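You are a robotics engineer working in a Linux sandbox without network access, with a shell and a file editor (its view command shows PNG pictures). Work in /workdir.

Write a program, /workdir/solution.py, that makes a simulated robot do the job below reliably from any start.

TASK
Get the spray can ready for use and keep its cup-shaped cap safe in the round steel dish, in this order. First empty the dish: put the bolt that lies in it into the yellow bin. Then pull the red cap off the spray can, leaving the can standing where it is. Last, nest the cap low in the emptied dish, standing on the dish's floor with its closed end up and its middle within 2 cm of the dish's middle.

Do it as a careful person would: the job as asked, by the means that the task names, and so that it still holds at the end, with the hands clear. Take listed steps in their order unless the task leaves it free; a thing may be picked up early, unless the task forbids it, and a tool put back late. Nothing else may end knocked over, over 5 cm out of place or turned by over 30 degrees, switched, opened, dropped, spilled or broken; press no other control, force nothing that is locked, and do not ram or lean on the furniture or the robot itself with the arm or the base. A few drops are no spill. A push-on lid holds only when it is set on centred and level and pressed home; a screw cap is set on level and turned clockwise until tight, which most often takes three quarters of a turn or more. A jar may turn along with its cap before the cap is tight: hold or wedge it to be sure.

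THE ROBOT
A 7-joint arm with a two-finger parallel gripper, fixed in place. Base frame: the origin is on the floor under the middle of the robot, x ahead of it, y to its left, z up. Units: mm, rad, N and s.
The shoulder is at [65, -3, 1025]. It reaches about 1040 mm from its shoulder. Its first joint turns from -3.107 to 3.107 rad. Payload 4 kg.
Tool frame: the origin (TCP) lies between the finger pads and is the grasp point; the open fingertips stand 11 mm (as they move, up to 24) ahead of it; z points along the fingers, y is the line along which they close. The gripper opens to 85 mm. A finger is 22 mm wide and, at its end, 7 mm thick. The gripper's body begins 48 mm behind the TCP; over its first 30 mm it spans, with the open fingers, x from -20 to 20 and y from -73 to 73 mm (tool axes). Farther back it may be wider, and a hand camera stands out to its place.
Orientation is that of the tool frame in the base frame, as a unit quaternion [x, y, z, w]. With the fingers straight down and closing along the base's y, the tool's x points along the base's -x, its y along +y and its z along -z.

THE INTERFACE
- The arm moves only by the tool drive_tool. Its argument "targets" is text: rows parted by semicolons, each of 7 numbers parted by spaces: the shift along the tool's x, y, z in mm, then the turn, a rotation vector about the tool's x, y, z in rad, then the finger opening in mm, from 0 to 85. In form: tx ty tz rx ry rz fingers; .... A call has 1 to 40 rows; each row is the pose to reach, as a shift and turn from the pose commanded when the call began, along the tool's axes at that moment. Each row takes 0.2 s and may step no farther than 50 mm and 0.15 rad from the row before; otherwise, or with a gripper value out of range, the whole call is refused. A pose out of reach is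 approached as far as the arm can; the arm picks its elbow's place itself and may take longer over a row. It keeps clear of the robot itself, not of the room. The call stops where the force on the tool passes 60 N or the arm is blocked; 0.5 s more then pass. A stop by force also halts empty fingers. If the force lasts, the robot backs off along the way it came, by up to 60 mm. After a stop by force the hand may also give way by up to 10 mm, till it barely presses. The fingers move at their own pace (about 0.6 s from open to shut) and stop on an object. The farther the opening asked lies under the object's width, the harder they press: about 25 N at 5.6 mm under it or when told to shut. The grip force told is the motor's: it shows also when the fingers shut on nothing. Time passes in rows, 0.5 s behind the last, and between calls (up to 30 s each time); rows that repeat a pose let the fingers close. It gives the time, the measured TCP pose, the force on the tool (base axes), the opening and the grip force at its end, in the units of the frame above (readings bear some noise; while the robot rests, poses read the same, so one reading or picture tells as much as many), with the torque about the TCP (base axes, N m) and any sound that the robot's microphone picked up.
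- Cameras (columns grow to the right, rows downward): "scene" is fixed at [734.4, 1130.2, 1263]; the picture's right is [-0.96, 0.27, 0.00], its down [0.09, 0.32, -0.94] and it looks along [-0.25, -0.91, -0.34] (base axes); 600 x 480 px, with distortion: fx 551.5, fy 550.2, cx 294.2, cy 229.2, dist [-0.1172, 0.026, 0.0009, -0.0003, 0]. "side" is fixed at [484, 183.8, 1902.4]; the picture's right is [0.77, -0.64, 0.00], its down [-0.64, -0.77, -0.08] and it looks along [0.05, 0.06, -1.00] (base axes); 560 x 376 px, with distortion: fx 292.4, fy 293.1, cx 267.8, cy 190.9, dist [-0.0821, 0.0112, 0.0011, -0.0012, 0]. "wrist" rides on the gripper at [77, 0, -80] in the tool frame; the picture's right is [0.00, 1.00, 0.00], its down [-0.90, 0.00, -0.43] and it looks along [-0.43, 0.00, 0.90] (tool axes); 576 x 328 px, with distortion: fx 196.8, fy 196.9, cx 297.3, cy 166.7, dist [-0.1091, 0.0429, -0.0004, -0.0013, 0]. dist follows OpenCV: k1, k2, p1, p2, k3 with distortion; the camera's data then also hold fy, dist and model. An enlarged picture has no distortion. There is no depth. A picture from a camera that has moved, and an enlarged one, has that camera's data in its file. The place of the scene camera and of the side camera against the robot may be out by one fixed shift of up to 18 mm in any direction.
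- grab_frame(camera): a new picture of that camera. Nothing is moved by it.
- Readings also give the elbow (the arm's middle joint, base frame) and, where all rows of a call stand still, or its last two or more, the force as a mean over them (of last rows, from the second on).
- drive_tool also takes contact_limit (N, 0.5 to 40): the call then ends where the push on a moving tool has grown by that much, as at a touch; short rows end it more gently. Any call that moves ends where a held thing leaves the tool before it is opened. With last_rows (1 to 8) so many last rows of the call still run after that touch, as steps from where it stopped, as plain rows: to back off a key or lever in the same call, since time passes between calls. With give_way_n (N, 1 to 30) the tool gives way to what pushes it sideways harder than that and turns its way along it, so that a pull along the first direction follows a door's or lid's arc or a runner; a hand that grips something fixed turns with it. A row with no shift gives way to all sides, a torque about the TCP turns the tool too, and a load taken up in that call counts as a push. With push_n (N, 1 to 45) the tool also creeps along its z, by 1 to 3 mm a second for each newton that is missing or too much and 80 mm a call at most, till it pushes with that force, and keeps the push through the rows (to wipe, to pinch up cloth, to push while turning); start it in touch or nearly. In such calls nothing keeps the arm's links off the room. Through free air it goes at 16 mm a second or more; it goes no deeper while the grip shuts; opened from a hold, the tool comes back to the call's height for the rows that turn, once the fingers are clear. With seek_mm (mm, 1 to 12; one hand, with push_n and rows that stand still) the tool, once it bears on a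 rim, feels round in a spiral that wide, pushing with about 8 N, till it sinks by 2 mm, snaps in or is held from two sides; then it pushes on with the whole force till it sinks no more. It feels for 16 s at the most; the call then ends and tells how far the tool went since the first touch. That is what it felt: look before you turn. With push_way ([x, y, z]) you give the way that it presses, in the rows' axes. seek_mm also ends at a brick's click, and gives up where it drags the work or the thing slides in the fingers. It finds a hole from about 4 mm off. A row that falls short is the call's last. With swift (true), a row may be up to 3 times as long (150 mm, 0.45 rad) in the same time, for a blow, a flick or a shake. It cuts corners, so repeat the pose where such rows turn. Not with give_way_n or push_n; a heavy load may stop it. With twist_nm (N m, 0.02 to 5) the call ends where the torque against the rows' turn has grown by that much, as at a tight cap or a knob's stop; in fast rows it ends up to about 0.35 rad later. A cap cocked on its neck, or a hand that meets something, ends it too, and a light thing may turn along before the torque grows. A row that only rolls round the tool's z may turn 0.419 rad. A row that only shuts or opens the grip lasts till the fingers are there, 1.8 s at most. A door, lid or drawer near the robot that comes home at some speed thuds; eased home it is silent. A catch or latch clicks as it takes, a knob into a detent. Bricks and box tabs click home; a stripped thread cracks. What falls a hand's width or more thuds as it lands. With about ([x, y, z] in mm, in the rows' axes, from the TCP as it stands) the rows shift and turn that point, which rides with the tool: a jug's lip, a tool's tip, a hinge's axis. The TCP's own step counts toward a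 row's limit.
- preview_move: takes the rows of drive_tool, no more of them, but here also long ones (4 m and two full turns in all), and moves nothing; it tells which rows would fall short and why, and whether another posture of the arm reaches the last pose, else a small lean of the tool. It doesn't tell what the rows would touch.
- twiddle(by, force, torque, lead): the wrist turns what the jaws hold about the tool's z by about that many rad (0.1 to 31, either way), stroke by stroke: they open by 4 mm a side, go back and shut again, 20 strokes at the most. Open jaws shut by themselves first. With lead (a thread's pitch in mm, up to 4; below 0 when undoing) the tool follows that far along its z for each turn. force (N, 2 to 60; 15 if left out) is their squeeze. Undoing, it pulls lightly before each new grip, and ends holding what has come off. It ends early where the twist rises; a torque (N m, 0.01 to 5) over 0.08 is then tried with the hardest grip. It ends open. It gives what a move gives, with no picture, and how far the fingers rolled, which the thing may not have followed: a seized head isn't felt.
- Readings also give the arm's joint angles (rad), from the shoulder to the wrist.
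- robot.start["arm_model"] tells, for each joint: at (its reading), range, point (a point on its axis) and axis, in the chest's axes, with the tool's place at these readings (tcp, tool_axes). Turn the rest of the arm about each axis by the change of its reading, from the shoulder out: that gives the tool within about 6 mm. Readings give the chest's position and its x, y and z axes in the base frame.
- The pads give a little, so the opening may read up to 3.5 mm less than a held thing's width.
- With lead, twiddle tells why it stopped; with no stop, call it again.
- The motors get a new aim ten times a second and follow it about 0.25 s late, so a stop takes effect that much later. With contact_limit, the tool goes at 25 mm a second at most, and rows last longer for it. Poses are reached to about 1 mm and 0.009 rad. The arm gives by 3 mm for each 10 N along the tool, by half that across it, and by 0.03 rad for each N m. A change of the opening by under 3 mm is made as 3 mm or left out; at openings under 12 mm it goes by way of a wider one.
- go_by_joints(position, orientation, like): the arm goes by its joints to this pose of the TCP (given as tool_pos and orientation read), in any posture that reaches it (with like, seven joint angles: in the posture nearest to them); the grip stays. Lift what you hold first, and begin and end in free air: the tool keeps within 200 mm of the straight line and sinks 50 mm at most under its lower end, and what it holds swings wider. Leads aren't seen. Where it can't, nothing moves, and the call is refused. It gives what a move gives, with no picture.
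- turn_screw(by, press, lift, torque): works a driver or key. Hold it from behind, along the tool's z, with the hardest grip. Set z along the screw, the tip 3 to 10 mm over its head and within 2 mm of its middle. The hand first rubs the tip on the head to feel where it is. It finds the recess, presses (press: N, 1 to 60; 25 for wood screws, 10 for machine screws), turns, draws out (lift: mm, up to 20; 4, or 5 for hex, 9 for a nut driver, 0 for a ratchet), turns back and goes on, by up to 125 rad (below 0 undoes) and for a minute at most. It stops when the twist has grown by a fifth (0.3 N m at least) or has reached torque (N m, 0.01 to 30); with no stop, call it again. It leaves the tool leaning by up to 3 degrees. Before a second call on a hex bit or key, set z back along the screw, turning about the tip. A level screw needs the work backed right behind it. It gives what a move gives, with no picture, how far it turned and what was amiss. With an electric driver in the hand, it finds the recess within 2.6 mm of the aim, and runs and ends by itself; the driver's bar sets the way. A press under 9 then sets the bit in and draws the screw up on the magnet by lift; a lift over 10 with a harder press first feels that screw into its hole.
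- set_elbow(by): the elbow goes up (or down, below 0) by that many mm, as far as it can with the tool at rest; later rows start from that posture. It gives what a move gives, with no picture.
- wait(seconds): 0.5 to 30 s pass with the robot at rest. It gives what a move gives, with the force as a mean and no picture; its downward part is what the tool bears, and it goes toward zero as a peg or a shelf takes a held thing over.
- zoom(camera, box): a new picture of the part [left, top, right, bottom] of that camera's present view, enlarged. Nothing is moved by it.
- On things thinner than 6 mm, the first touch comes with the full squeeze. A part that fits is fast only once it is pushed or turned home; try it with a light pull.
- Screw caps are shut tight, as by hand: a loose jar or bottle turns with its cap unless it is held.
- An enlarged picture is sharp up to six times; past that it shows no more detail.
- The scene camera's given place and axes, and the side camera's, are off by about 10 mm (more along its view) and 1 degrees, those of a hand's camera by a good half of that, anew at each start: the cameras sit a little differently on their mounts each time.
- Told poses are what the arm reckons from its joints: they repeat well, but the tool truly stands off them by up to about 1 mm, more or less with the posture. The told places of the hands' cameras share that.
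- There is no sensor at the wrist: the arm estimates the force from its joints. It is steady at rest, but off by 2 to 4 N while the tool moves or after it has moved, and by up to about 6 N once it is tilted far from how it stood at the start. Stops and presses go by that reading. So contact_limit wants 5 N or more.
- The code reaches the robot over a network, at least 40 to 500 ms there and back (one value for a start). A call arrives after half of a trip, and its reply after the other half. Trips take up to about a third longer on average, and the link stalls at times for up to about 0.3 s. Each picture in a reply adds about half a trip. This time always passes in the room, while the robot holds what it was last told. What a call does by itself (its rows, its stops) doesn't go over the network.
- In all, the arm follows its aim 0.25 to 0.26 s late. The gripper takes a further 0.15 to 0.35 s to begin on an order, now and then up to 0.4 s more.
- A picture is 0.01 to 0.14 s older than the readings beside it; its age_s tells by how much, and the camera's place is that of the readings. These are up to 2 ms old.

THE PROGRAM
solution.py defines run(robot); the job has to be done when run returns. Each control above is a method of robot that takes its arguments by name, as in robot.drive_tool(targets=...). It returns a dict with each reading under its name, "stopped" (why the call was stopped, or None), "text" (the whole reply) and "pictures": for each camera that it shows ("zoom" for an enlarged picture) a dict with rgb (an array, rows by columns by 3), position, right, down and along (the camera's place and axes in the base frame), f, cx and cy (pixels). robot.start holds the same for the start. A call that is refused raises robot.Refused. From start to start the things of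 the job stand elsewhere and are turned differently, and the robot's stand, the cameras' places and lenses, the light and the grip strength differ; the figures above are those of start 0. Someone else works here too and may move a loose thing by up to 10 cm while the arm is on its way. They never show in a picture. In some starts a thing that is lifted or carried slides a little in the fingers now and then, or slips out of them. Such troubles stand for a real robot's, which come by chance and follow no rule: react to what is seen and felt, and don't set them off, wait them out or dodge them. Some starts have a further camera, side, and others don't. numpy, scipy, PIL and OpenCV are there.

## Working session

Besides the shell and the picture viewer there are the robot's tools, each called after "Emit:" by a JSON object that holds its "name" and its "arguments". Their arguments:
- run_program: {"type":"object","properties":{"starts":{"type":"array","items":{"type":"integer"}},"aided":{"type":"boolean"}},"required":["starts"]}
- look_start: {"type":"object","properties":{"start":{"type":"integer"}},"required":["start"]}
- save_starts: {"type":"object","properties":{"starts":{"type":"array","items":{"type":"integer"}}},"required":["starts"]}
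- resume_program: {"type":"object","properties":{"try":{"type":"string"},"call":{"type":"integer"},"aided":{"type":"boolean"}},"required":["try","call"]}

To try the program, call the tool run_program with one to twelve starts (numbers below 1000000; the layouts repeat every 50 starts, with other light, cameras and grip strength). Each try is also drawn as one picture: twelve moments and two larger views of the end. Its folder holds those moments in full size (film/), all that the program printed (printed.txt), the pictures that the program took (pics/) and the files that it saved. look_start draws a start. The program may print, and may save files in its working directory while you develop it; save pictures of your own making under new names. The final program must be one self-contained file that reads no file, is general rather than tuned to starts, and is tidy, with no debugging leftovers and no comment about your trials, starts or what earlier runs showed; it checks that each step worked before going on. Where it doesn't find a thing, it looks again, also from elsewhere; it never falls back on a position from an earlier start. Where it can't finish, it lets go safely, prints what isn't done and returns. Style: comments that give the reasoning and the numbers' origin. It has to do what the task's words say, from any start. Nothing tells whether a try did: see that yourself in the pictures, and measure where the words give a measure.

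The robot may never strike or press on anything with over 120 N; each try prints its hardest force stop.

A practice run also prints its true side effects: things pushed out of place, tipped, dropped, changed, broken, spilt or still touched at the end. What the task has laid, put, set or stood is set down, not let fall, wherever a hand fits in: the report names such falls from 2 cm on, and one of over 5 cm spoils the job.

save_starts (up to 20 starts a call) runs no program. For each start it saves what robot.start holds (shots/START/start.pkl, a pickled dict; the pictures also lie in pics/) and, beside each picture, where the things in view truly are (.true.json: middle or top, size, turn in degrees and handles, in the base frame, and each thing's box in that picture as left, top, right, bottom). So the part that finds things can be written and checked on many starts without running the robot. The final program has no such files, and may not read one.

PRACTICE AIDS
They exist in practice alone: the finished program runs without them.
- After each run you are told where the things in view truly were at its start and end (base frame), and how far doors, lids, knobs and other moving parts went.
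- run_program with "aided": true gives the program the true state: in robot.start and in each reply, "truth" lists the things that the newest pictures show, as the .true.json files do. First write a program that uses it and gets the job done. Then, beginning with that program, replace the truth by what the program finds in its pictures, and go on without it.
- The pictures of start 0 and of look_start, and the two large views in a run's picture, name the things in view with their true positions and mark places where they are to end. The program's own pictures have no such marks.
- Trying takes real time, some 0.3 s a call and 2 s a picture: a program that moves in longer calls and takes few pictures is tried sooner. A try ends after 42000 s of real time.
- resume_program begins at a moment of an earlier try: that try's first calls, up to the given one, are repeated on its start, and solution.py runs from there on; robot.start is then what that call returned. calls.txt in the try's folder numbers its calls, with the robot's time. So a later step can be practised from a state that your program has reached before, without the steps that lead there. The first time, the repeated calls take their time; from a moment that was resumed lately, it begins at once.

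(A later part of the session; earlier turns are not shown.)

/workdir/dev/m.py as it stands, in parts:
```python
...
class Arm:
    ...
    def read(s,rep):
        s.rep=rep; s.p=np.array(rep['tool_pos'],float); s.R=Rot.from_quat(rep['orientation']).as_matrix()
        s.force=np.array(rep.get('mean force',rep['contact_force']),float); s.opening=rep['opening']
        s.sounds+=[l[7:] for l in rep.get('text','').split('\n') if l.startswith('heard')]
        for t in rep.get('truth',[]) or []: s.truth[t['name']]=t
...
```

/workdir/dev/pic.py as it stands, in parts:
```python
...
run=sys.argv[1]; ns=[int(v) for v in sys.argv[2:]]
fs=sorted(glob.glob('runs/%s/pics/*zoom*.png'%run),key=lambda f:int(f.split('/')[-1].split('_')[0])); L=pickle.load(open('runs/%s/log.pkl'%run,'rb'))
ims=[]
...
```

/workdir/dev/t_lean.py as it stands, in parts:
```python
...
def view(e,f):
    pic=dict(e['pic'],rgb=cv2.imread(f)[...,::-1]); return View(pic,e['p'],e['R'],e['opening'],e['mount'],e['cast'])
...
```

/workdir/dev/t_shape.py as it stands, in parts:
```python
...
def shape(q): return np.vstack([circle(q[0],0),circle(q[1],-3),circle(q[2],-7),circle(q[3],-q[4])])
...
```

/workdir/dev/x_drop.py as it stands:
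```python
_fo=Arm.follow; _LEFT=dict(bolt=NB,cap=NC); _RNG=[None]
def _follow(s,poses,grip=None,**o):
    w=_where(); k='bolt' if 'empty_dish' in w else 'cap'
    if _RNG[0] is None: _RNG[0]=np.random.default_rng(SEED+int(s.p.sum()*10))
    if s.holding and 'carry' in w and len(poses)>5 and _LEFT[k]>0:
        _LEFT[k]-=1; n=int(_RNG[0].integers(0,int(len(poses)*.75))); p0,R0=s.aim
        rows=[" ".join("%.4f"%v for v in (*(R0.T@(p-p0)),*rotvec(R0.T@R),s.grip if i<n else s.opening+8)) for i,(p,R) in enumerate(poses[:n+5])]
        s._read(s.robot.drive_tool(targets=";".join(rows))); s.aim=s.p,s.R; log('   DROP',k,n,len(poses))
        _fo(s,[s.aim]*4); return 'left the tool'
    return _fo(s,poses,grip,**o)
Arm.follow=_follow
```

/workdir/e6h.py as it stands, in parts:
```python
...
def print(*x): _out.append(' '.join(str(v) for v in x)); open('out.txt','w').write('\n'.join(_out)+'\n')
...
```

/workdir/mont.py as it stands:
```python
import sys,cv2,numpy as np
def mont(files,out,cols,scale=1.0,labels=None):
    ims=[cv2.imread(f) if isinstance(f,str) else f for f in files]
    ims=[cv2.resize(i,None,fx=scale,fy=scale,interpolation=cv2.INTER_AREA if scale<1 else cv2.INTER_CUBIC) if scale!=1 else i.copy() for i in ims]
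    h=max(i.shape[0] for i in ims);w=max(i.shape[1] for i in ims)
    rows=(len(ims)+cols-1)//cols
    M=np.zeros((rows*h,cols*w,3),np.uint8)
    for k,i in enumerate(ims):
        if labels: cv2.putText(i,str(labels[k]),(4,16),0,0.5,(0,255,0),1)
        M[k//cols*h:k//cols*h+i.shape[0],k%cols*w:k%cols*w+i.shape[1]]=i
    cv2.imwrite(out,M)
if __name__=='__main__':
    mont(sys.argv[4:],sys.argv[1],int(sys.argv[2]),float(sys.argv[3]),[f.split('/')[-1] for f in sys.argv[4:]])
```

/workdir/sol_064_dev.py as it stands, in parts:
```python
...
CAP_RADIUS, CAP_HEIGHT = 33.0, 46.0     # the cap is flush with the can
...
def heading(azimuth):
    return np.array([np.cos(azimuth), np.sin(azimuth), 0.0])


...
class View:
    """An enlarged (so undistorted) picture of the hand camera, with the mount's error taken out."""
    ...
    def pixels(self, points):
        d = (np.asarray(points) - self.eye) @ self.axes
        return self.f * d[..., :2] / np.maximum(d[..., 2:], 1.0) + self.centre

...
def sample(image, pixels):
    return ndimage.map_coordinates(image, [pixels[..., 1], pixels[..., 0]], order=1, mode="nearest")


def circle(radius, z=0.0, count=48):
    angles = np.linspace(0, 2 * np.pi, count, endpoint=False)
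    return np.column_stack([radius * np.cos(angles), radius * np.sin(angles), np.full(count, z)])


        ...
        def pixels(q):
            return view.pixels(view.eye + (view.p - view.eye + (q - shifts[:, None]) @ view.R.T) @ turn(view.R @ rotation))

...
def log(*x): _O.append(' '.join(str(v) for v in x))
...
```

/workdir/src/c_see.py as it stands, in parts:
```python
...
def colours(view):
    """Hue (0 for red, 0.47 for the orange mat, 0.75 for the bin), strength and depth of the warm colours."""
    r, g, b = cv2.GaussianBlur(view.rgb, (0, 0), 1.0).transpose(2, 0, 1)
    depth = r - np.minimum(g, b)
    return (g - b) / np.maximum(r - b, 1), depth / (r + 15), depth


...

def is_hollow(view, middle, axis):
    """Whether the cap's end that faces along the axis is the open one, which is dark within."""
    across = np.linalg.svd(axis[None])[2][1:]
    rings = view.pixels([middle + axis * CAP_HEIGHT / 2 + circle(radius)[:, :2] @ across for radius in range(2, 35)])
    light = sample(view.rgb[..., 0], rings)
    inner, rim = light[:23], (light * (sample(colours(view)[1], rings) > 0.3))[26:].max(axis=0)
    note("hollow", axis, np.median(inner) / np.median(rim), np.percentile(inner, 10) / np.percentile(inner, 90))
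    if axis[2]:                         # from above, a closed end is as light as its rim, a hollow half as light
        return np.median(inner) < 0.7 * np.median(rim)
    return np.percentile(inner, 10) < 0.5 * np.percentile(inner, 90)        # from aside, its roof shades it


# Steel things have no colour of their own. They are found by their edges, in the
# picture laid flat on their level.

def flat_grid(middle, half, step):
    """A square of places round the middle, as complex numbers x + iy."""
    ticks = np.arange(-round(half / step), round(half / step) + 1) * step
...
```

View /workdir/v/a.png

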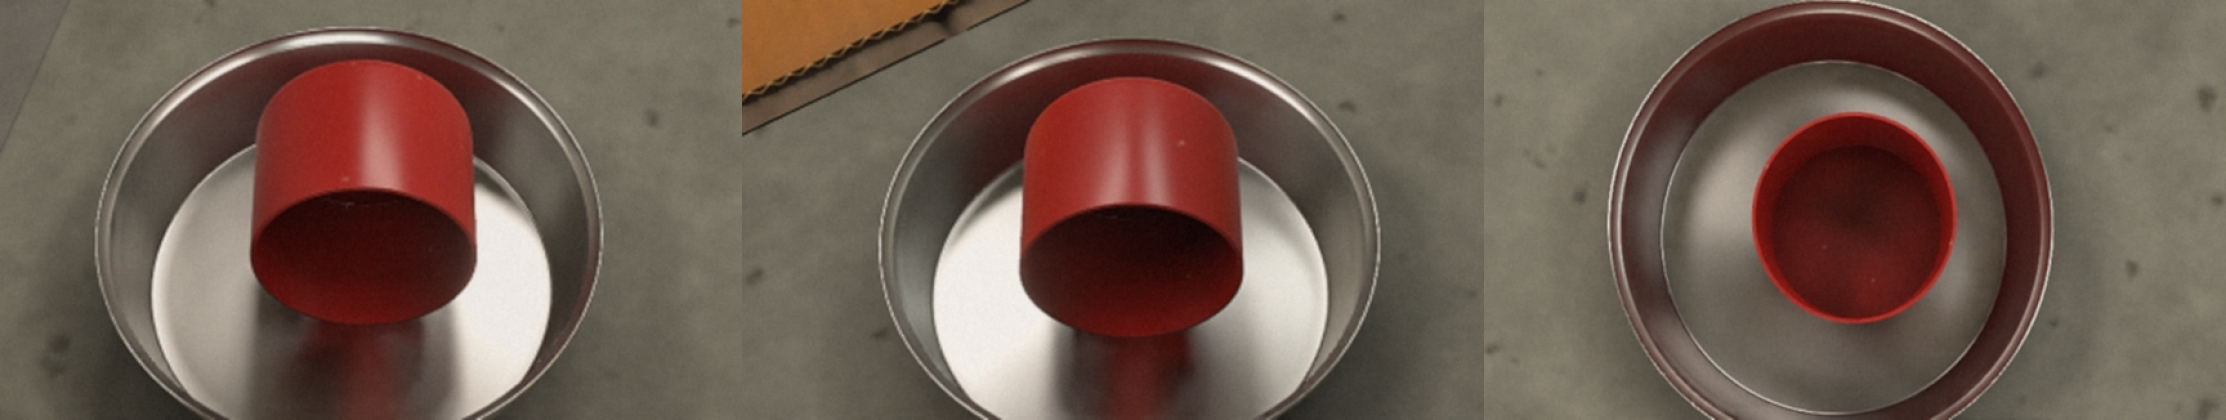

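```bash
cd /workdir && cat dev/vlog.py | head -30; grep -l "hollow \[.* -\?0\. *\] " runs/*/out.txt | head -40; grep -H "hollow" runs/*/out.txt | grep -v "\[0. 0. 1.\]" | grep -v 065_start63 | cut -c1-100
```

```text
import sys,pickle,cv2,numpy as np
sys.path.insert(0,'/workdir')
from mont import mont
def show(run,out,tags=None,cols=4,scale=.7):
    L=pickle.load(open(f'runs/{run}/log.pkl','rb'))
    L=[l for l in L if tags is None or l['tag'].split(' ')[0] in tags]
    mont([np.ascontiguousarray(l['pic']['rgb'][...,::-1]) for l in L],out,cols,scale,[l['tag'][:20] for l in L])
    return L
if __name__=='__main__':
    L=show(sys.argv[1],sys.argv[2],sys.argv[3].split(',') if len(sys.argv)>3 and sys.argv[3] else None,int(sys.argv[4]) if len(sys.argv)>4 else 4,float(sys.argv[5]) if len(sys.argv)>5 else .7)
    print([(l['tag'],l['pic']['rgb'].shape[:2]) for l in L][:40])
runs/042_start3/out.txt
runs/044_start27/out.txt
runs/065_start63/out.txt
runs/065_start64/out.txt
runs/065_start65/out.txt
runs/065_start66/out.txt
runs/065_start67/out.txt
runs/065_start71/out.txt
runs/041_start0/out.txt:   NOTE hollow [586.  245.1 827. ] [-0.9  0.5 -0. ]
runs/041_start0/out.txt:   NOTE hollow [586.3 247.7 827. ] [-0.9  0.5 -0. ]
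runs/042_start3/out.txt:   NOTE hollow [-0.7 -0.7 -0. ] 1.01 0.67
runs/044_start27/out.txt:   NOTE hollow [-0.7 -0.7 -0. ] 1.02 0.68
runs/065_start64/out.txt:   NOTE hollow [ 0.4 -0.9 -0. ] 0.62 0.57
runs/065_start64/out.txt:   NOTE hollow [-0.9  0.4 -0. ] 1.14 0.73
runs/065_start65/out.txt:   NOTE hollow [-0.9 -0.4 -0. ] 0.98 0.87
runs/065_start66/out.txt:   NOTE hollow [-0.3 -1.  -0. ] 0.96 0.69
runs/065_start67/out.txt:   NOTE hollow [-0.7  0.7 -0. ] 0.56 0.44
runs/065_start71/out.txt:   NOTE hollow [-0.5  0.9  0. ] 0.66 0.5
```

```bash
cd /workdir && cat > dev/t_hollow.py <<'E'
import sys,glob,pickle,cv2,re,numpy as np
src=''.join(open('src/%s.py'%n).read() for n in('a_head','b_view','c_see'))
def note(*x): pass
exec(src)
def cases(runs):
    for run in runs:
        try: L=pickle.load(open(run+'/log.pkl','rb'))
        except Exception: continue
        fs=sorted(glob.glob(run+'/pics/*zoom*.png'),key=lambda f:int(f.split('/')[-1].split('_')[0]))
        ls=open(run+'/out.txt').read().split('\n'); ns=[e['n'] for e in L]; k=0
        for i,l in enumerate(ls):
            if 'NOTE hollow' in l:
                j=i
                while not re.match(r'\d+ zoom',ls[j]): j-=1
                n=int(ls[j].split()[0]); e=L[ns.index(n)]
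                f=[x for x in ls[:i] if 'NOTE fallen' in x][-2:]
                fit=[[float(v) for v in re.findall(r'-?[\d.]+',x)] for x in f]
                side='[0. 0. 1.]' not in l
                yield run,n,e,fs[ns.index(n)],fit[side],side,l
def view_of(e,f):
    return View(dict(e['pic'],rgb=cv2.imread(f)[...,::-1]),e['p'],e['R'],e['opening'],e['mount'],e['cast'])
if __name__=='__main__':
    ims=[]; cnt={}
    for run,n,e,f,fit,side,l in cases(sorted(glob.glob('runs/04[24]_*')+glob.glob('runs/06[5-9]_*'))):
        if not side: continue
        cnt[run]=cnt.get(run,0)+1
        if cnt[run]>2: continue
        v=view_of(e,f); im=cv2.imread(f); z=e['truth']['lid']['centre'][2] if 'lid' in e['truth'] else 827
        mid=np.array([fit[0],fit[1],z]); axis=heading(fit[2]); axis*=np.sign(axis@(v.eye-mid))
        across=np.linalg.svd(axis[None])[2][1:]
        for r in(24,33):
            for q in v.pixels(mid+axis*23+circle(r)[:,:2]@across): cv2.circle(im,tuple(int(x) for x in q),2,(0,255,0),-1)
        im=cv2.resize(im,None,fx=330/im.shape[0],fy=330/im.shape[0],interpolation=cv2.INTER_AREA)[:330]; c=im.shape[1]//2; im=np.ascontiguousarray(im[:,c-165:c+165])
        cv2.putText(im,run[5:]+l[-10:],(3,15),0,.5,(255,255,0),1); ims.append(im)
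    while len(ims)%5: ims.append(ims[0]*0)
    cv2.imwrite('v/a.png',np.vstack([np.hstack(ims[i:i+5]) for i in range(0,len(ims),5)]))
E
python dev/t_hollow.py
```

```text
(no output)
```

View /workdir/v/a.png

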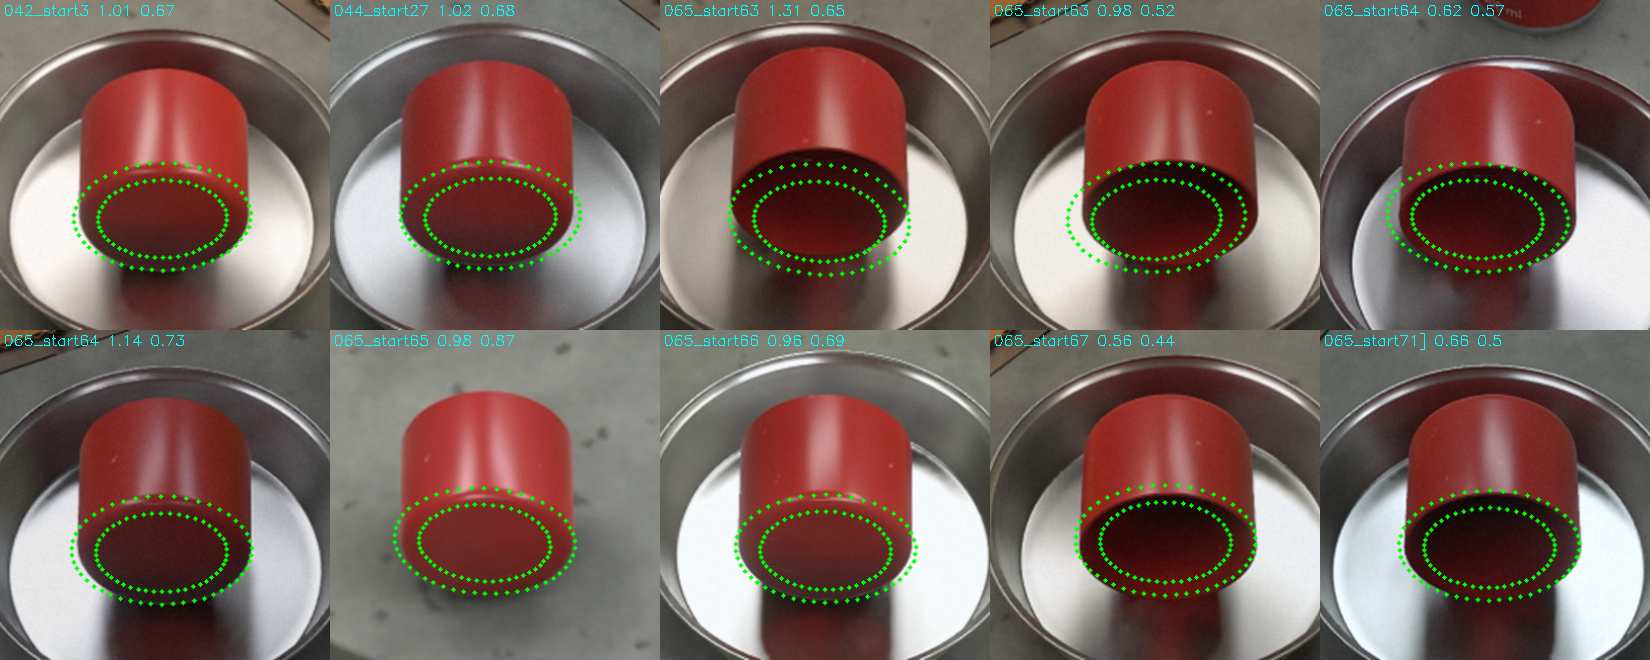

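```bash
cd /workdir && cat > dev/t_hollow2.py <<'E'
exec(open('dev/t_hollow.py').read().split("if __name__")[0])
cnt={}; tops=[]
for run,n,e,f,fit,side,l in cases(sorted(glob.glob('runs/04[2-9]_*')+glob.glob('runs/0[5-9]*_*'))):
    if not side:
        tops.append((float(l.split()[-2]),e['truth'].get('lid',{}).get('tilt'),run)); continue
    cnt[run]=cnt.get(run,0)+1
    if cnt[run]>2: continue
    v=view_of(e,f); z=e['truth']['lid']['centre'][2] if 'lid' in e['truth'] else 827
    mid=np.array([fit[0],fit[1],z]); axis=heading(fit[2]); axis*=np.sign(axis@(v.eye-mid))
    across=np.linalg.svd(axis[None])[2][1:]
    pts=np.array([circle(r)[:,:2]@across for r in range(2,25)])
    light=sample(v.rgb[...,0],v.pixels(mid+axis*23+pts))
    print(run,n,round(np.median(light[pts[...,2]>8])/np.median(light[pts[...,2]<-8]),2))
print('upright',sorted(t[0] for t in tops if t[1] is not None and t[1]<45)[:8],'back',sorted(t[0] for t in tops if t[1] is not None and t[1]>135)[-8:], len(tops))
E
python dev/t_hollow2.py
```

```text
runs/042_start3 274 1.48
runs/044_start27 125 1.44
runs/065_start63 101 0.66
runs/065_start63 163 0.54
runs/065_start64 91 0.58
runs/065_start64 119 1.32
runs/065_start65 92 1.14
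runs/065_start66 102 1.44
runs/065_start67 127 0.46
runs/065_start71 97 0.52
upright [0.88, 0.9, 0.9, 0.9, 0.91, 0.91, 0.91, 0.91] back [0.42, 0.42, 0.42, 0.44, 0.45, 0.45, 0.46, 0.48] 71
```

```bash
cd /workdir && python - <<'E'
s=open('src/c_see.py').read()
a=s.index('def is_hollow'); b=s.index('# Steel things')
s=s[:a]+'''def is_hollow(view, middle, axis):
    """Whether the cap's end that faces along the axis is the open one, which is dark within."""
    across = np.linalg.svd(axis[None])[2][1:]
    offsets = np.array([circle(radius)[:, :2] @ across for radius in range(2, 35)])
    rings = view.pixels(middle + axis * CAP_HEIGHT / 2 + offsets)
    light = sample(view.rgb[..., 0], rings)
    inner, height = light[:23], offsets[:23, :, 2]
    if axis[2]:                         # from above, a closed end is as light as its rim, a hollow half as light
        rim = (light * (sample(colours(view)[1], rings) > 0.3))[26:].max(axis=0)
        note("hollow", axis, np.median(inner) / np.median(rim), 0)
        return np.median(inner) < 0.7 * np.median(rim)
    # From aside, a hollow lies in the shade of its roof, while a closed end is lightest at the top.
    note("hollow", axis, np.median(inner[height > 8]) / np.median(inner[height < -8]), 0)
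    return np.median(inner[height > 8]) < 0.88 * np.median(inner[height < -8])


'''+s[b:]
open('src/c_see.py','w').write(s)
E
cat dev/epi.py | head -40; cat dev/slide.py | head -30; cat dev/ev.sh; ls runs | sed 's/_start.*//' | uniq -c | tail -30 | tr '\n' ' '
```

```text
import re,sys,glob,numpy as np
for f in sorted(sum((glob.glob('runs/%s_start*/out.txt'%r) for r in sys.argv[1:]),[])):
    out=[]; on=None
    for l in open(f):
        m=re.match(r'(\d+) (\d+)s (\S+) \[ *([-\d.]+) +([-\d.]+) +([-\d.]+) *\] F.* o ([\d.]+) ([\d.]+) j \[[^]]*\] ([bl]) \[(-?\d+), (-?\d+), (-?\d+)\]/(\d+)',l)
        if not m: continue
        g=m.groups()
        if g[8]!='b': continue
        if 'take' in g[2]:
            on=dict(k=0,t=int(g[1]),d=float(g[5])-int(g[11])) if float(g[6])>5 else None; continue
        if on:
            on['k']+=1; r=re.search(r'row (\d+): the held',l)
            if r or float(g[6])<5: out.append('X%d.%s(%ds,d%.0f)'%(on['k'],r and r.group(1),int(g[1])-on['t'],on['d'])); on=None
            elif 'fingers' in g[2]: out.append('ok(%ds)'%(int(g[1])-on['t'])); on=None
    if any(o[0]=='X' for o in out): print(f[5:16],' '.join(out))
import re,sys,glob,numpy as np
for f in sorted(sum((glob.glob('runs/%s_start*/out.txt'%r) for r in sys.argv[1:]),[])):
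    out=[]; prev=None
    for l in open(f):
        m=re.match(r'(\d+) (\d+)s (\S+) \[ *([-\d.]+) +([-\d.]+) +([-\d.]+) *\] F.* o ([\d.]+) ([\d.]+) j \[[^]]*\] ([bl]) \[(-?\d+), (-?\d+), (-?\d+)\]/(\d+)',l)
        if not m: continue
        g=m.groups(); k=g[8]
        if 'take' in g[2]: prev=(float(g[5])-int(g[11]),int(g[1])) if float(g[6])>5 else None; out.append('|%s'%k); continue
        if 'fingers' in g[2]: prev=None
        if prev and 'STOP stopped in row' not in l or prev and 'left' in l:
            d=float(g[5])-int(g[11])
            if abs(d-prev[0])>1.9: out.append('%s@%ds'%('X' if d-prev[0]>22 else '%.0f'%(d-prev[0]),int(g[1])-prev[1])); prev=(d,prev[1]) if d-prev[0]<=22 else None
    if len([o for o in out if o[0]!='|']): print(f[5:16],' '.join(out))
#!/bin/bash
for d in runs/$1_start*; do grep -h -E "MOVED (parts|pene)|REFUSED|DROP|thud|snap|left the|Trace|Error" $d/out.txt | grep -v press_and_roll | sed -E 's/ j \[[^]]*\]//; s/ F \[[^]]*\]//; s/ +/ /g; s/STOP stopped in row/S/' | cut -c1-${2:-140} | head -8 | sed "s|^|${d#runs/*_start}: |"; done | head -60
      1 036       2 037      12 038       2 039       6 040       3 041       4 042       6 043      12 044       1 045       1 046       6 047       8 048       8 049       8 050       8 051       8 052       6 053       6 054       6 055       4 056       6 057      12 058       4 059       3 060       6 061       8 062       8 063      12 064      10 065 
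```

```bash
cd /workdir && for r in 62 69; do echo == $r; grep -v MOVED runs/065_start$r/out.txt | sed -E 's/ j \[[^]]*\]//; s/ +/ /g; s/STOP stopped in row/S/; s/\[ /[/g' | cut -c1-175 | grep -B3 -A5 DROP; grep -m1 "NOTE dish" runs/065_start$r/out.txt; done; grep -h -A2 DROP runs/065_start*/out.txt | sed -E 's/ j \[[^]]*\]//; s/ +/ /g; s/STOP stopped in row/S/; s/\[ /[/g' | cut -c1-175 | grep -v "^--" | awk 'NR%3!=2'
```

```text
== 62
55 86s _follow/lift_cap [480.9 491.7 950.3] F [0.1 -0.1 0.4] o 65.7 30.5 l [484, 494, 946]/0 c [483, 495, 861]/0 
56 88s _follow/lift_cap [481.6 491. 984.4] F [0.7 1.8 0.6] o 65.7 30.8 l [485, 493, 980]/0 c [483, 495, 861]/0 
57 90s _follow/carry [485.2 198.8 871.1] F [-1.4 -0.7 -0.2] o 74.5 0.0 l [178, 209, 60]/160 c [483, 495, 861]/0 heard: thud, thud 
 DROP cap 5 10
58 92s _follow/carry [485.6 199. 871.1] F [-0.7 -0.6 -0.9] o 56.2 0.0 l [178, 209, 60]/160 c [483, 495, 861]/0 
59 93s _follow/carry [485.6 199. 871.1] F [-0.7 -0.6 -0.9] o 56.2 0.1 l [178, 209, 60]/160 c [483, 495, 861]/0 
60 95s _follow/rise [484.5 199.7 1041.5] F [-2.5 -0.4 0.1] o 56.2 0.1 l [178, 209, 60]/160 c [483, 495, 861]/0 
61 101s swing/stand_over [423.4 423.6 1109.4] F [0.8 -0.5 -0.2] o 56.2 0.1 l [178, 209, 60]/160 c [483, 495, 861]/0 
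62 102s _follow/swing [422.2 422.6 1109.1] F [0.7 -0.5 0.2] o 85.1 0.0 l [178, 209, 60]/160 c [483, 495, 861]/0 
   NOTE dish [484.5 200.5] 0.42
== 69
57 98s _follow/lift_cap [478.8 607.2 949.7] F [1.9 0.5 0.5] o 65.3 29.3 l [482, 610, 946]/0 c [481, 610, 861]/0 
58 100s _follow/lift_cap [478.9 607.5 983.2] F [2.1 -0.6 0.7] o 65.3 29.2 l [482, 610, 980]/0 c [481, 610, 861]/0 
59 102s _follow/carry [508.1 377.8 871.6] F [1.5 0.6 1.4] o 74.0 0.1 l [135, 739, 99]/21 c [481, 610, 861]/0 heard: thud, thud 
 DROP cap 3 13
60 104s _follow/carry [508.6 378.9 871.2] F [1.2 0.5 1.6] o 55.9 0.0 l [-87, 799, 33]/90 c [481, 610, 861]/0 
61 105s _follow/carry [508.6 378.9 871.3] F [1.1 0.5 1.6] o 55.9 0.1 l [-133, 734, 33]/90 c [481, 610, 861]/0 
62 108s _follow/rise [509.4 378.9 1040.9] F [0.9 1.1 1.5] o 55.9 0.1 l [-152, 706, 33]/90 c [481, 610, 861]/0 
63 112s swing/stand_over [428.1 534.1 1109.4] F [0.8 0.2 2.2] o 55.9 0.0 l [-152, 706, 33]/90 c [481, 610, 861]/0 
64 113s _follow/swing [428.4 533.9 1109.2] F [1. 0. 1.9] o 85.2 0.1 l [-152, 706, 33]/90 c [481, 610, 861]/0 
   NOTE dish [535.5 197.5] 0.38
 DROP cap 5 10
59 93s _follow/carry [485.6 199. 871.1] F [-0.7 -0.6 -0.9] o 56.2 0.1 l [178, 209, 60]/160 c [483, 495, 861]/0 
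 DROP cap 2 11
60 108s _follow/carry [578.4 347.7 872.1] F [-0.2 1.9 -1.6] o 56.0 0.0 l [533, 428, 803]/180 c [629, 528, 861]/0 
 DROP cap 1 7
75 143s _follow/carry [478.2 218.6 917.5] F [0.5 -0.4 -0.4] o 56.4 0.1 l [472, 211, 827]/90 c [442, 352, 861]/0 
 DROP cap 6 13
76 144s _follow/carry [526.7 259.1 871.9] F [-3. 0.4 1.6] o 56.4 0.1 l [463, 382, 813]/90 c [508, 620, 861]/0 
 DROP cap 6 12
61 122s _follow/carry [538.5 225.1 870.9] F [0.2 -0.1 -1.1] o 55.9 0.0 l [599, 487, 803]/180 c [575, 587, 861]/0 
 DROP cap 2 8
59 121s _follow/carry [486.4 215.5 872.4] F [0.5 -1.8 0. ] o 55.6 0.1 l [757, 182, 807]/0 c [507, 426, 861]/0 
 DROP cap 2 12
61 125s _follow/carry [565.2 434. 872.1] F [-1.4 -1.1 -0.3] o 56.0 0.1 l [595, 526, 803]/0 c [600, 621, 861]/0 
 DROP cap 3 13
61 105s _follow/carry [508.6 378.9 871.3] F [1.1 0.5 1.6] o 55.9 0.1 l [-133, 734, 33]/90 c [481, 610, 861]/0 
 DROP cap 4 7
57 94s _follow/carry [582. 247.7 883. ] F [-0.9 -2.8 -0. ] o 56.8 0.2 l [563, 250, 817]/0 c [661, 406, 861]/0 
 DROP cap 1 6
56 90s _follow/carry [585.1 199.1 887.3] F [0. -0. -0.2] o 56.1 0.1 l [589, 171, 817]/180 c [620, 364, 861]/0 
```

```bash
cd /workdir && python dev/slide.py 038 040 042 044 047 048 049 050 051 052 053 054 055 056 057 058 059 060 061 062 063 064 | grep -E "\|l [X0-9-]" | cut -c1-170 | head -50; echo; for f in runs/0{38,4?,5?,6[0-4]}_start*/out.txt; do grep -c "lift_cap" $f; done 2>/dev/null | grep -vc '^0'; grep -H -E "nest_cap|carry|lift_cap" runs/0{38,4?,5?,6[0-4]}_start*/out.txt | grep " l \[" | grep -E "left the|thud" | sed -E 's/ j \[[^]]*\]//; s/ F \[[^]]*\]//; s/ +/ /g' | cut -c1-190 | head -20
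```

```text
040_start11 |b |l X@22s
044_start27 |b X@2s |b |l X@7s |l 2@5s |l
044_start29 |b |l X@8s
060_start26 |l X@7s
060_start30 |l 2@27s
061_start0/ |l X@1s |l X@2s
061_start11 |l X@1s |l X@2s |l X@2s |l X@2s |l X@1s |l |l X@1s |l X@1s
061_start2/ |l X@1s |l X@1s |l X@1s |l X@1s |l
061_start4/ |l |l X@0s |l X@1s |l X@2s |l X@2s |l |l |l
061_start6/ |l X@1s |l X@1s |l X@1s |l X@1s |l X@1s |l X@1s |l X@1s
061_start9/ |l X@1s |l X@1s |l X@1s |l X@1s |l X@1s |l X@2s |l X@1s
064_start52 |b |l X@12s
064_start58 |b |l -2@14s

58
runs/038_start13/out.txt:90 138s carry/nest_cap [ 571.9 338.8 1023.5] o 0.0 22.7 l [663, 455, 805]/175 c [624, 534, 861]/0 heard: thud STOP stopped in row 8: the held thing left the tool; th
runs/038_start2/out.txt:93 109s carry/nest_cap [ 593.6 460.7 1024.1] o 14.4 0.0 l [797, 592, 809]/4 c [602, 634, 861]/0 heard: thud STOP stopped in row 7: the held thing left the tool; the c
runs/042_start5/out.txt:815 1486s _follow/carry [462.5 347. 872.7] o 73.1 0.1 l [-25, 292, 142]/173 c [430, 560, 861]/0 heard: thud 
runs/042_start5/out.txt:816 1488s _follow/carry [462.6 346.8 873.2] o 56.4 0.1 l [-686, -17, 33]/90 c [430, 560, 861]/0 heard: thud, thud 
runs/042_start9/out.txt:126 255s _follow/carry [514. 277.5 872.1] o 73.7 0.1 l [-29, 387, 41]/164 c [483, 451, 861]/0 heard: thud, thud, thud 
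runs/044_start27/out.txt:82 131s carry/nest_cap [567.2 265.1 871.8] o 56.1 0.1 l [686, 356, 807]/176 c [640, 516, 861]/0 STOP stopped in row 15: the held thing left the tool; the command
runs/044_start29/out.txt:132 197s carry/set_in_dish [531.3 198.7 872.6] o 56.0 0.0 l [536, 202, 817]/0 c [643, 511, 861]/0 STOP stopped in row 1: the held thing left the tool; the commande
runs/060_start26/out.txt:28 44s carry/_keep [584.9 364. 879.8] o 56.4 0.1 l [701, 475, 804]/179 c [579, 586, 861]/0 STOP stopped in row 12: the held thing left the tool; the command
```

```bash
cd /workdir && ./mk see "NB=0;NC=1;SEED=3\n$(cat dev/x_drop.py)"
```

```text
(no output)
```

Emit:
{"name": "run_program", "arguments": {"starts": [63,72,73,74,75,76,77,78], "aided": true}}

```text
start 63: the program ran to its end; ended at 259 s after 140 calls; force stops 0; side effects: none; picture: runs/066_start63/film.png
truly, at the start (base frame, mm): bolt middle [535.0, 200.0, 803.0], turned -90.0 degrees; parts bin middle [557.0, -228.0, 842.0], turned -162.0 degrees; penetrating oil can middle [626.0, 531.0, 861.0], turned -45.0 degrees; lid middle [626.0, 531.0, 933.0], turned -45.0 degrees; parts dish top [535.0, 200.0, 794.0], turned -90.0 degrees; reflector bag middle [732.0, -314.0, 811.0], turned -90.0 degrees
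truly, at the end (base frame, mm): bolt middle [569.0, -255.0, 793.0], turned -72.0 degrees; parts bin middle [557.0, -228.0, 843.0], turned -162.0 degrees; penetrating oil can middle [629.0, 529.0, 861.0], turned -46.0 degrees; lid middle [536.0, 200.0, 817.0], turned -99.0 degrees; parts dish top [535.0, 200.0, 794.0], turned -90.0 degrees; steel parts dish middle [535.0, 200.0, 801.0], turned -90.0 degrees
Done: the bolt lies in the bin, the can stands open, and the cap is nested in the dish.

start 72: the program ran to its end; ended at 237 s after 136 calls; force stops 0; side effects: none; picture: runs/066_start72/film.png
truly, at the start (base frame, mm): bolt middle [585.0, 250.0, 803.0], turned -90.0 degrees; parts bin middle [551.0, -226.0, 842.0], turned 62.0 degrees; penetrating oil can middle [610.0, 418.0, 861.0], turned -14.0 degrees; lid middle [610.0, 418.0, 933.0], turned -14.0 degrees; parts dish top [585.0, 250.0, 794.0], turned -90.0 degrees
truly, at the end (base frame, mm): bolt middle [531.0, -214.0, 793.0], turned 151.0 degrees; parts bin middle [551.0, -226.0, 843.0], turned 62.0 degrees; penetrating oil can middle [612.0, 416.0, 861.0], turned -15.0 degrees; lid middle [581.0, 251.0, 817.0], turned 46.0 degrees; parts dish top [585.0, 250.0, 794.0], turned -90.0 degrees; steel parts dish middle [585.0, 250.0, 801.0], turned -90.0 degrees
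Done: the bolt lies in the bin, the can stands open, and the cap is nested in the dish.

start 73: the program ran to its end; ended at 196 s after 98 calls; force stops 0; side effects: none; picture: runs/066_start73/film.png
truly, at the start (base frame, mm): bolt middle [485.0, 250.0, 803.0], turned -90.0 degrees; parts bin middle [480.0, -113.0, 842.0], turned -158.0 degrees; penetrating oil can middle [414.0, 502.0, 861.0], turned -77.0 degrees; lid middle [414.0, 502.0, 933.0], turned -77.0 degrees; parts dish top [485.0, 250.0, 794.0], turned -90.0 degrees; steel parts dish middle [485.0, 250.0, 801.0], turned -90.0 degrees
truly, at the end (base frame, mm): bolt middle [488.0, -133.0, 793.0], turned -69.0 degrees; parts bin middle [480.0, -113.0, 843.0], turned -158.0 degrees; penetrating oil can middle [416.0, 504.0, 861.0], turned -80.0 degrees; lid middle [493.0, 241.0, 817.0], turned -73.0 degrees; parts dish top [485.0, 250.0, 794.0], turned -90.0 degrees; steel parts dish middle [485.0, 250.0, 801.0], turned -90.0 degrees
Done: the bolt lies in the bin, the can stands open, and the cap is nested in the dish.

start 74: the program ran to its end; ended at 208 s after 126 calls; force stops 0; side effects: none; picture: runs/066_start74/film.png
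truly, at the start (base frame, mm): bolt middle [535.0, 200.0, 803.0], turned -90.0 degrees; parts bin middle [521.0, -18.0, 842.0], turned -63.0 degrees; penetrating oil can middle [619.0, 371.0, 861.0], turned -56.0 degrees; lid middle [619.0, 371.0, 933.0], turned -56.0 degrees; parts dish top [535.0, 200.0, 794.0], turned -90.0 degrees; steel parts dish middle [535.0, 200.0, 801.0], turned -90.0 degrees
truly, at the end (base frame, mm): bolt middle [503.0, -28.0, 793.0], turned -155.0 degrees; parts bin middle [521.0, -18.0, 843.0], turned -63.0 degrees; penetrating oil can middle [619.0, 373.0, 861.0], turned -56.0 degrees; lid middle [527.0, 201.0, 817.0], turned -109.0 degrees; parts dish top [535.0, 200.0, 794.0], turned -90.0 degrees; steel parts dish middle [535.0, 200.0, 801.0], turned -90.0 degrees
Done: the bolt lies in the bin, the can stands open, and the cap is nested in the dish.

start 75: the program ran to its end; ended at 255 s after 130 calls; force stops 0; side effects: none; picture: runs/066_start75/film.png
truly, at the start (base frame, mm): bolt middle [535.0, 150.0, 803.0], turned -90.0 degrees; parts bin middle [468.0, -163.0, 842.0], turned -179.0 degrees; penetrating oil can middle [520.0, 483.0, 861.0], turned 41.0 degrees; lid middle [520.0, 483.0, 933.0], turned 41.0 degrees; parts dish top [535.0, 150.0, 794.0], turned -90.0 degrees
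truly, at the end (base frame, mm): bolt middle [472.0, -183.0, 793.0], turned -89.0 degrees; parts bin middle [468.0, -163.0, 843.0], turned -179.0 degrees; penetrating oil can middle [522.0, 483.0, 861.0], turned 37.0 degrees; lid middle [530.0, 154.0, 817.0], turned 78.0 degrees; parts dish top [535.0, 150.0, 794.0], turned -90.0 degrees; steel parts dish middle [535.0, 150.0, 801.0], turned -90.0 degrees
Done: the bolt lies in the bin, the can stands open, and the cap is nested in the dish.

start 76: the program ran to its end; ended at 286 s after 199 calls; force stops 0; side effects: lubricant can/cap on the floor; lubricant can/cap was dropped, not set down; picture: runs/066_start76/film.png
truly, at the start (base frame, mm): bolt middle [585.0, 250.0, 803.0], turned -90.0 degrees; parts bin middle [609.0, -110.0, 842.0], turned 165.0 degrees; penetrating oil can middle [579.0, 586.0, 861.0], turned -57.0 degrees; lid middle [579.0, 586.0, 933.0], turned -57.0 degrees; parts dish top [585.0, 250.0, 794.0], turned -90.0 degrees
truly, at the end (base frame, mm): bolt middle [603.0, -122.0, 793.0], turned -107.0 degrees; parts bin middle [609.0, -110.0, 843.0], turned 165.0 degrees; penetrating oil can middle [580.0, 585.0, 861.0], turned -58.0 degrees; lid middle [459.0, 1318.0, 33.0], turned 10.0 degrees; parts dish top [585.0, 250.0, 794.0], turned -90.0 degrees
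Trouble: the cap was not found
Trouble: the cap was not found
Trouble: the cap was not found
Not done: the cap is not nested in the dish

start 77: the program ran to its end; ended at 164 s after 98 calls; force stops 0; side effects: none; picture: runs/066_start77/film.png
truly, at the start (base frame, mm): bolt middle [535.0, 150.0, 803.0], turned -90.0 degrees; parts bin middle [513.0, -250.0, 842.0], turned -123.0 degrees; penetrating oil can middle [643.0, 512.0, 861.0], turned 114.0 degrees; lid middle [643.0, 512.0, 933.0], turned 114.0 degrees; parts dish top [535.0, 150.0, 794.0], turned -90.0 degrees; steel parts dish middle [535.0, 150.0, 801.0], turned -90.0 degrees
truly, at the end (base frame, mm): bolt middle [497.0, -236.0, 793.0], turned 146.0 degrees; parts bin middle [512.0, -251.0, 843.0], turned -122.0 degrees; penetrating oil can middle [644.0, 510.0, 861.0], turned 111.0 degrees; lid middle [536.0, 147.0, 817.0], turned 117.0 degrees; parts dish top [535.0, 150.0, 794.0], turned -90.0 degrees; steel parts dish middle [535.0, 150.0, 801.0], turned -90.0 degrees
Done: the bolt lies in the bin, the can stands open, and the cap is nested in the dish.

start 78: the program ran to its end; ended at 303 s after 142 calls; force stops 0; side effects: lubricant can/cap was dropped, not set down; picture: runs/066_start78/film.png
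truly, at the start (base frame, mm): bolt middle [535.0, 150.0, 803.0], turned -90.0 degrees; parts bin middle [522.0, -339.0, 842.0], turned 172.0 degrees; penetrating oil can middle [632.0, 320.0, 861.0], turned -165.0 degrees; lid middle [632.0, 320.0, 933.0], turned -165.0 degrees; parts dish top [535.0, 150.0, 794.0], turned -90.0 degrees; steel parts dish middle [535.0, 150.0, 801.0], turned -90.0 degrees
truly, at the end (base frame, mm): bolt middle [525.0, -323.0, 793.0], turned -98.0 degrees; parts bin middle [522.0, -339.0, 843.0], turned 172.0 degrees; penetrating oil can middle [633.0, 323.0, 861.0], turned -167.0 degrees; lid middle [531.0, 151.0, 817.0], turned -146.0 degrees; parts dish top [535.0, 150.0, 794.0], turned -90.0 degrees; steel parts dish middle [535.0, 150.0, 801.0], turned -90.0 degrees
Done: the bolt lies in the bin, the can stands open, and the cap is nested in the dish.
```

```bash
cd /workdir && ./mk see "" && cp -r src src_v4
```

```text
(no output)
```

Emit:
{"name": "run_program", "arguments": {"starts": [79,80,81,82,83,84,85,86,87,88,89,100], "aided": true}}

```text
start 79: the program ran to its end; ended at 192 s after 116 calls; force stops 0; side effects: none; picture: runs/067_start79/film.png
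truly, at the start (base frame, mm): bolt middle [535.0, 200.0, 803.0], turned -90.0 degrees; parts bin middle [506.0, -230.0, 842.0], turned -139.0 degrees; penetrating oil can middle [636.0, 519.0, 861.0], turned -83.0 degrees; lid middle [636.0, 519.0, 933.0], turned -83.0 degrees; parts dish top [535.0, 200.0, 794.0], turned -90.0 degrees; steel parts dish middle [535.0, 200.0, 801.0], turned -90.0 degrees
truly, at the end (base frame, mm): bolt middle [494.0, -215.0, 790.0], turned 129.0 degrees; parts bin middle [506.0, -230.0, 843.0], turned -139.0 degrees; penetrating oil can middle [635.0, 524.0, 861.0], turned -86.0 degrees; lid middle [534.0, 200.0, 817.0], turned -75.0 degrees; parts dish top [535.0, 200.0, 794.0], turned -90.0 degrees; steel parts dish middle [535.0, 200.0, 801.0], turned -90.0 degrees
Done: the bolt lies in the bin, the can stands open, and the cap is nested in the dish.

start 80: the program ran to its end; ended at 152 s after 78 calls; force stops 0; side effects: none; picture: runs/067_start80/film.png
truly, at the start (base frame, mm): bolt middle [585.0, 200.0, 803.0], turned -90.0 degrees; parts bin middle [623.0, -140.0, 842.0], turned -174.0 degrees; penetrating oil can middle [525.0, 395.0, 861.0], turned -141.0 degrees; lid middle [525.0, 395.0, 933.0], turned -141.0 degrees; parts dish top [585.0, 200.0, 794.0], turned -90.0 degrees
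truly, at the end (base frame, mm): bolt middle [626.0, -159.0, 793.0], turned -86.0 degrees; parts bin middle [623.0, -140.0, 843.0], turned -174.0 degrees; penetrating oil can middle [525.0, 395.0, 861.0], turned -140.0 degrees; lid middle [576.0, 199.0, 817.0], turned -146.0 degrees; parts dish top [585.0, 200.0, 794.0], turned -90.0 degrees; steel parts dish middle [585.0, 200.0, 801.0], turned -90.0 degrees
Done: the bolt lies in the bin, the can stands open, and the cap is nested in the dish.

start 81: the program ran to its end; ended at 118 s after 72 calls; force stops 0; side effects: none; picture: runs/067_start81/film.png
truly, at the start (base frame, mm): bolt middle [535.0, 200.0, 803.0], turned -90.0 degrees; parts bin middle [489.0, -282.0, 842.0], turned 169.0 degrees; penetrating oil can middle [443.0, 618.0, 861.0], turned -163.0 degrees; lid middle [443.0, 618.0, 933.0], turned -163.0 degrees; parts dish top [535.0, 200.0, 794.0], turned -90.0 degrees
truly, at the end (base frame, mm): bolt middle [477.0, -314.0, 789.0], turned 67.0 degrees; parts bin middle [489.0, -282.0, 843.0], turned 169.0 degrees; penetrating oil can middle [443.0, 619.0, 861.0], turned -165.0 degrees; lid middle [542.0, 205.0, 817.0], turned -164.0 degrees; parts dish top [535.0, 200.0, 794.0], turned -90.0 degrees; steel parts dish middle [535.0, 200.0, 801.0], turned -90.0 degrees
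Done: the bolt lies in the bin, the can stands open, and the cap is nested in the dish.

start 82: the program ran to its end; ended at 166 s after 96 calls; force stops 0; side effects: none; picture: runs/067_start82/film.png
truly, at the start (base frame, mm): bolt middle [585.0, 200.0, 803.0], turned -90.0 degrees; parts bin middle [576.0, -203.0, 842.0], turned -121.0 degrees; penetrating oil can middle [659.0, 440.0, 861.0], turned 174.0 degrees; lid middle [659.0, 440.0, 933.0], turned 174.0 degrees; parts dish top [585.0, 200.0, 794.0], turned -90.0 degrees
truly, at the end (base frame, mm): bolt middle [560.0, -195.0, 793.0], turned -32.0 degrees; parts bin middle [576.0, -203.0, 843.0], turned -121.0 degrees; penetrating oil can middle [659.0, 441.0, 861.0], turned 170.0 degrees; lid middle [593.0, 202.0, 817.0], turned 173.0 degrees; parts dish top [585.0, 200.0, 794.0], turned -90.0 degrees; steel parts dish middle [585.0, 200.0, 801.0], turned -90.0 degrees
Done: the bolt lies in the bin, the can stands open, and the cap is nested in the dish.

start 83: the program ran to its end; ended at 125 s after 78 calls; force stops 0; side effects: none; picture: runs/067_start83/film.png
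truly, at the start (base frame, mm): bolt middle [535.0, 200.0, 803.0], turned -90.0 degrees; parts bin middle [501.0, -107.0, 842.0], turned -144.0 degrees; penetrating oil can middle [533.0, 452.0, 861.0], turned 114.0 degrees; lid middle [533.0, 452.0, 933.0], turned 114.0 degrees; parts dish top [535.0, 200.0, 794.0], turned -90.0 degrees
truly, at the end (base frame, mm): bolt middle [513.0, -124.0, 793.0], turned -56.0 degrees; parts bin middle [501.0, -107.0, 843.0], turned -144.0 degrees; penetrating oil can middle [533.0, 453.0, 861.0], turned 115.0 degrees; lid middle [537.0, 199.0, 817.0], turned 93.0 degrees; parts dish top [535.0, 200.0, 794.0], turned -90.0 degrees; steel parts dish middle [535.0, 200.0, 801.0], turned -90.0 degrees
Done: the bolt lies in the bin, the can stands open, and the cap is nested in the dish.

start 84: the program ran to its end; ended at 137 s after 77 calls; force stops 0; side effects: none; picture: runs/067_start84/film.png
truly, at the start (base frame, mm): bolt middle [485.0, 200.0, 803.0], turned -90.0 degrees; parts bin middle [468.0, -274.0, 842.0], turned -3.0 degrees; penetrating oil can middle [574.0, 453.0, 861.0], turned 156.0 degrees; lid middle [574.0, 453.0, 933.0], turned 156.0 degrees; parts dish top [485.0, 200.0, 794.0], turned -90.0 degrees
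truly, at the end (base frame, mm): bolt middle [468.0, -292.0, 793.0], turned -95.0 degrees; parts bin middle [468.0, -274.0, 843.0], turned -3.0 degrees; penetrating oil can middle [573.0, 455.0, 861.0], turned 154.0 degrees; lid middle [486.0, 200.0, 817.0], turned 113.0 degrees; parts dish top [485.0, 200.0, 794.0], turned -90.0 degrees; steel parts dish middle [485.0, 200.0, 801.0], turned -90.0 degrees
Done: the bolt lies in the bin, the can stands open, and the cap is nested in the dish.

start 85: the program ran to its end; ended at 183 s after 92 calls; force stops 0; side effects: none; picture: runs/067_start85/film.png
truly, at the start (base frame, mm): bolt middle [485.0, 200.0, 803.0], turned -90.0 degrees; parts bin middle [476.0, -111.0, 842.0], turned -109.0 degrees; penetrating oil can middle [443.0, 389.0, 861.0], turned -88.0 degrees; lid middle [443.0, 389.0, 933.0], turned -88.0 degrees; parts dish top [485.0, 200.0, 794.0], turned -90.0 degrees
truly, at the end (base frame, mm): bolt middle [458.0, -105.0, 791.0], turned 157.0 degrees; parts bin middle [476.0, -111.0, 843.0], turned -109.0 degrees; penetrating oil can middle [442.0, 389.0, 861.0], turned -91.0 degrees; lid middle [484.0, 203.0, 817.0], turned -47.0 degrees; parts dish top [485.0, 200.0, 794.0], turned -90.0 degrees; steel parts dish middle [485.0, 200.0, 801.0], turned -90.0 degrees
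Done: the bolt lies in the bin, the can stands open, and the cap is nested in the dish.

start 86: the program ran to its end; ended at 161 s after 95 calls; force stops 0; side effects: none; picture: runs/067_start86/film.png
truly, at the start (base frame, mm): bolt middle [535.0, 250.0, 803.0], turned -90.0 degrees; parts bin middle [496.0, -3.0, 842.0], turned 106.0 degrees; penetrating oil can middle [435.0, 679.0, 861.0], turned 50.0 degrees; lid middle [435.0, 679.0, 933.0], turned 50.0 degrees; parts dish top [535.0, 250.0, 794.0], turned -90.0 degrees
truly, at the end (base frame, mm): bolt middle [477.0, -8.0, 793.0], turned 15.0 degrees; parts bin middle [496.0, -3.0, 843.0], turned 106.0 degrees; penetrating oil can middle [429.0, 685.0, 861.0], turned 50.0 degrees; lid middle [545.0, 253.0, 817.0], turned 46.0 degrees; parts dish top [535.0, 250.0, 794.0], turned -90.0 degrees; steel parts dish middle [535.0, 250.0, 801.0], turned -90.0 degrees
Done: the bolt lies in the bin, the can stands open, and the cap is nested in the dish.

start 87: the program ran to its end; ended at 131 s after 75 calls; force stops 0; side effects: none; picture: runs/067_start87/film.png
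truly, at the start (base frame, mm): bolt middle [485.0, 200.0, 803.0], turned -90.0 degrees; parts bin middle [450.0, -147.0, 842.0], turned -42.0 degrees; penetrating oil can middle [613.0, 605.0, 861.0], turned 133.0 degrees; lid middle [613.0, 605.0, 933.0], turned 133.0 degrees; parts dish top [485.0, 200.0, 794.0], turned -90.0 degrees; steel parts dish middle [485.0, 200.0, 801.0], turned -90.0 degrees
truly, at the end (base frame, mm): bolt middle [402.0, -121.0, 792.0], turned 55.0 degrees; parts bin middle [450.0, -147.0, 843.0], turned -42.0 degrees; penetrating oil can middle [617.0, 602.0, 861.0], turned 132.0 degrees; lid middle [488.0, 204.0, 817.0], turned 158.0 degrees; parts dish top [485.0, 200.0, 794.0], turned -90.0 degrees; steel parts dish middle [485.0, 200.0, 801.0], turned -90.0 degrees
Done: the bolt lies in the bin, the can stands open, and the cap is nested in the dish.

start 88: the program ran to its end; ended at 195 s after 106 calls; force stops 0; side effects: none; picture: runs/067_start88/film.png
truly, at the start (base frame, mm): bolt middle [485.0, 150.0, 803.0], turned -90.0 degrees; parts bin middle [438.0, -136.0, 842.0], turned 165.0 degrees; penetrating oil can middle [563.0, 462.0, 861.0], turned 39.0 degrees; lid middle [563.0, 462.0, 933.0], turned 39.0 degrees; parts dish top [485.0, 150.0, 794.0], turned -90.0 degrees; steel parts dish middle [485.0, 150.0, 801.0], turned -90.0 degrees
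truly, at the end (base frame, mm): bolt middle [431.0, -150.0, 790.0], turned 79.0 degrees; parts bin middle [437.0, -138.0, 843.0], turned 165.0 degrees; penetrating oil can middle [565.0, 458.0, 861.0], turned 40.0 degrees; lid middle [486.0, 156.0, 817.0], turned -22.0 degrees; parts dish top [486.0, 156.0, 794.0], turned -90.0 degrees; steel parts dish middle [486.0, 156.0, 801.0], turned -90.0 degrees
Done: the bolt lies in the bin, the can stands open, and the cap is nested in the dish.

start 89: the program ran to its end; ended at 137 s after 78 calls; force stops 0; side effects: none; picture: runs/067_start89/film.png
truly, at the start (base frame, mm): bolt middle [585.0, 200.0, 803.0], turned -90.0 degrees; parts bin middle [572.0, -247.0, 842.0], turned -16.0 degrees; penetrating oil can middle [504.0, 558.0, 861.0], turned 68.0 degrees; lid middle [504.0, 558.0, 933.0], turned 68.0 degrees; parts dish top [585.0, 200.0, 794.0], turned -90.0 degrees; steel parts dish middle [585.0, 200.0, 801.0], turned -90.0 degrees
truly, at the end (base frame, mm): bolt middle [570.0, -272.0, 793.0], turned -106.0 degrees; parts bin middle [572.0, -247.0, 843.0], turned -16.0 degrees; penetrating oil can middle [506.0, 554.0, 861.0], turned 69.0 degrees; lid middle [593.0, 200.0, 817.0], turned 68.0 degrees; parts dish top [585.0, 200.0, 794.0], turned -90.0 degrees; steel parts dish middle [585.0, 200.0, 801.0], turned -90.0 degrees
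Done: the bolt lies in the bin, the can stands open, and the cap is nested in the dish.

start 100: the program ran to its end; ended at 124 s after 79 calls; force stops 0; side effects: none; picture: runs/067_start100/film.png
truly, at the start (base frame, mm): bolt middle [585.0, 250.0, 803.0], turned -90.0 degrees; parts bin middle [567.0, 26.0, 842.0], turned 123.0 degrees; penetrating oil can middle [620.0, 684.0, 861.0], turned -120.0 degrees; lid middle [620.0, 684.0, 933.0], turned -120.0 degrees; parts dish top [585.0, 250.0, 794.0], turned -90.0 degrees
truly, at the end (base frame, mm): bolt middle [554.0, 13.0, 793.0], turned -147.0 degrees; parts bin middle [567.0, 26.0, 843.0], turned 123.0 degrees; penetrating oil can middle [619.0, 685.0, 861.0], turned -124.0 degrees; lid middle [594.0, 250.0, 817.0], turned -119.0 degrees; parts dish top [585.0, 250.0, 794.0], turned -90.0 degrees; steel parts dish middle [585.0, 250.0, 801.0], turned -90.0 degrees
Done: the bolt lies in the bin, the can stands open, and the cap is nested in the dish.
```

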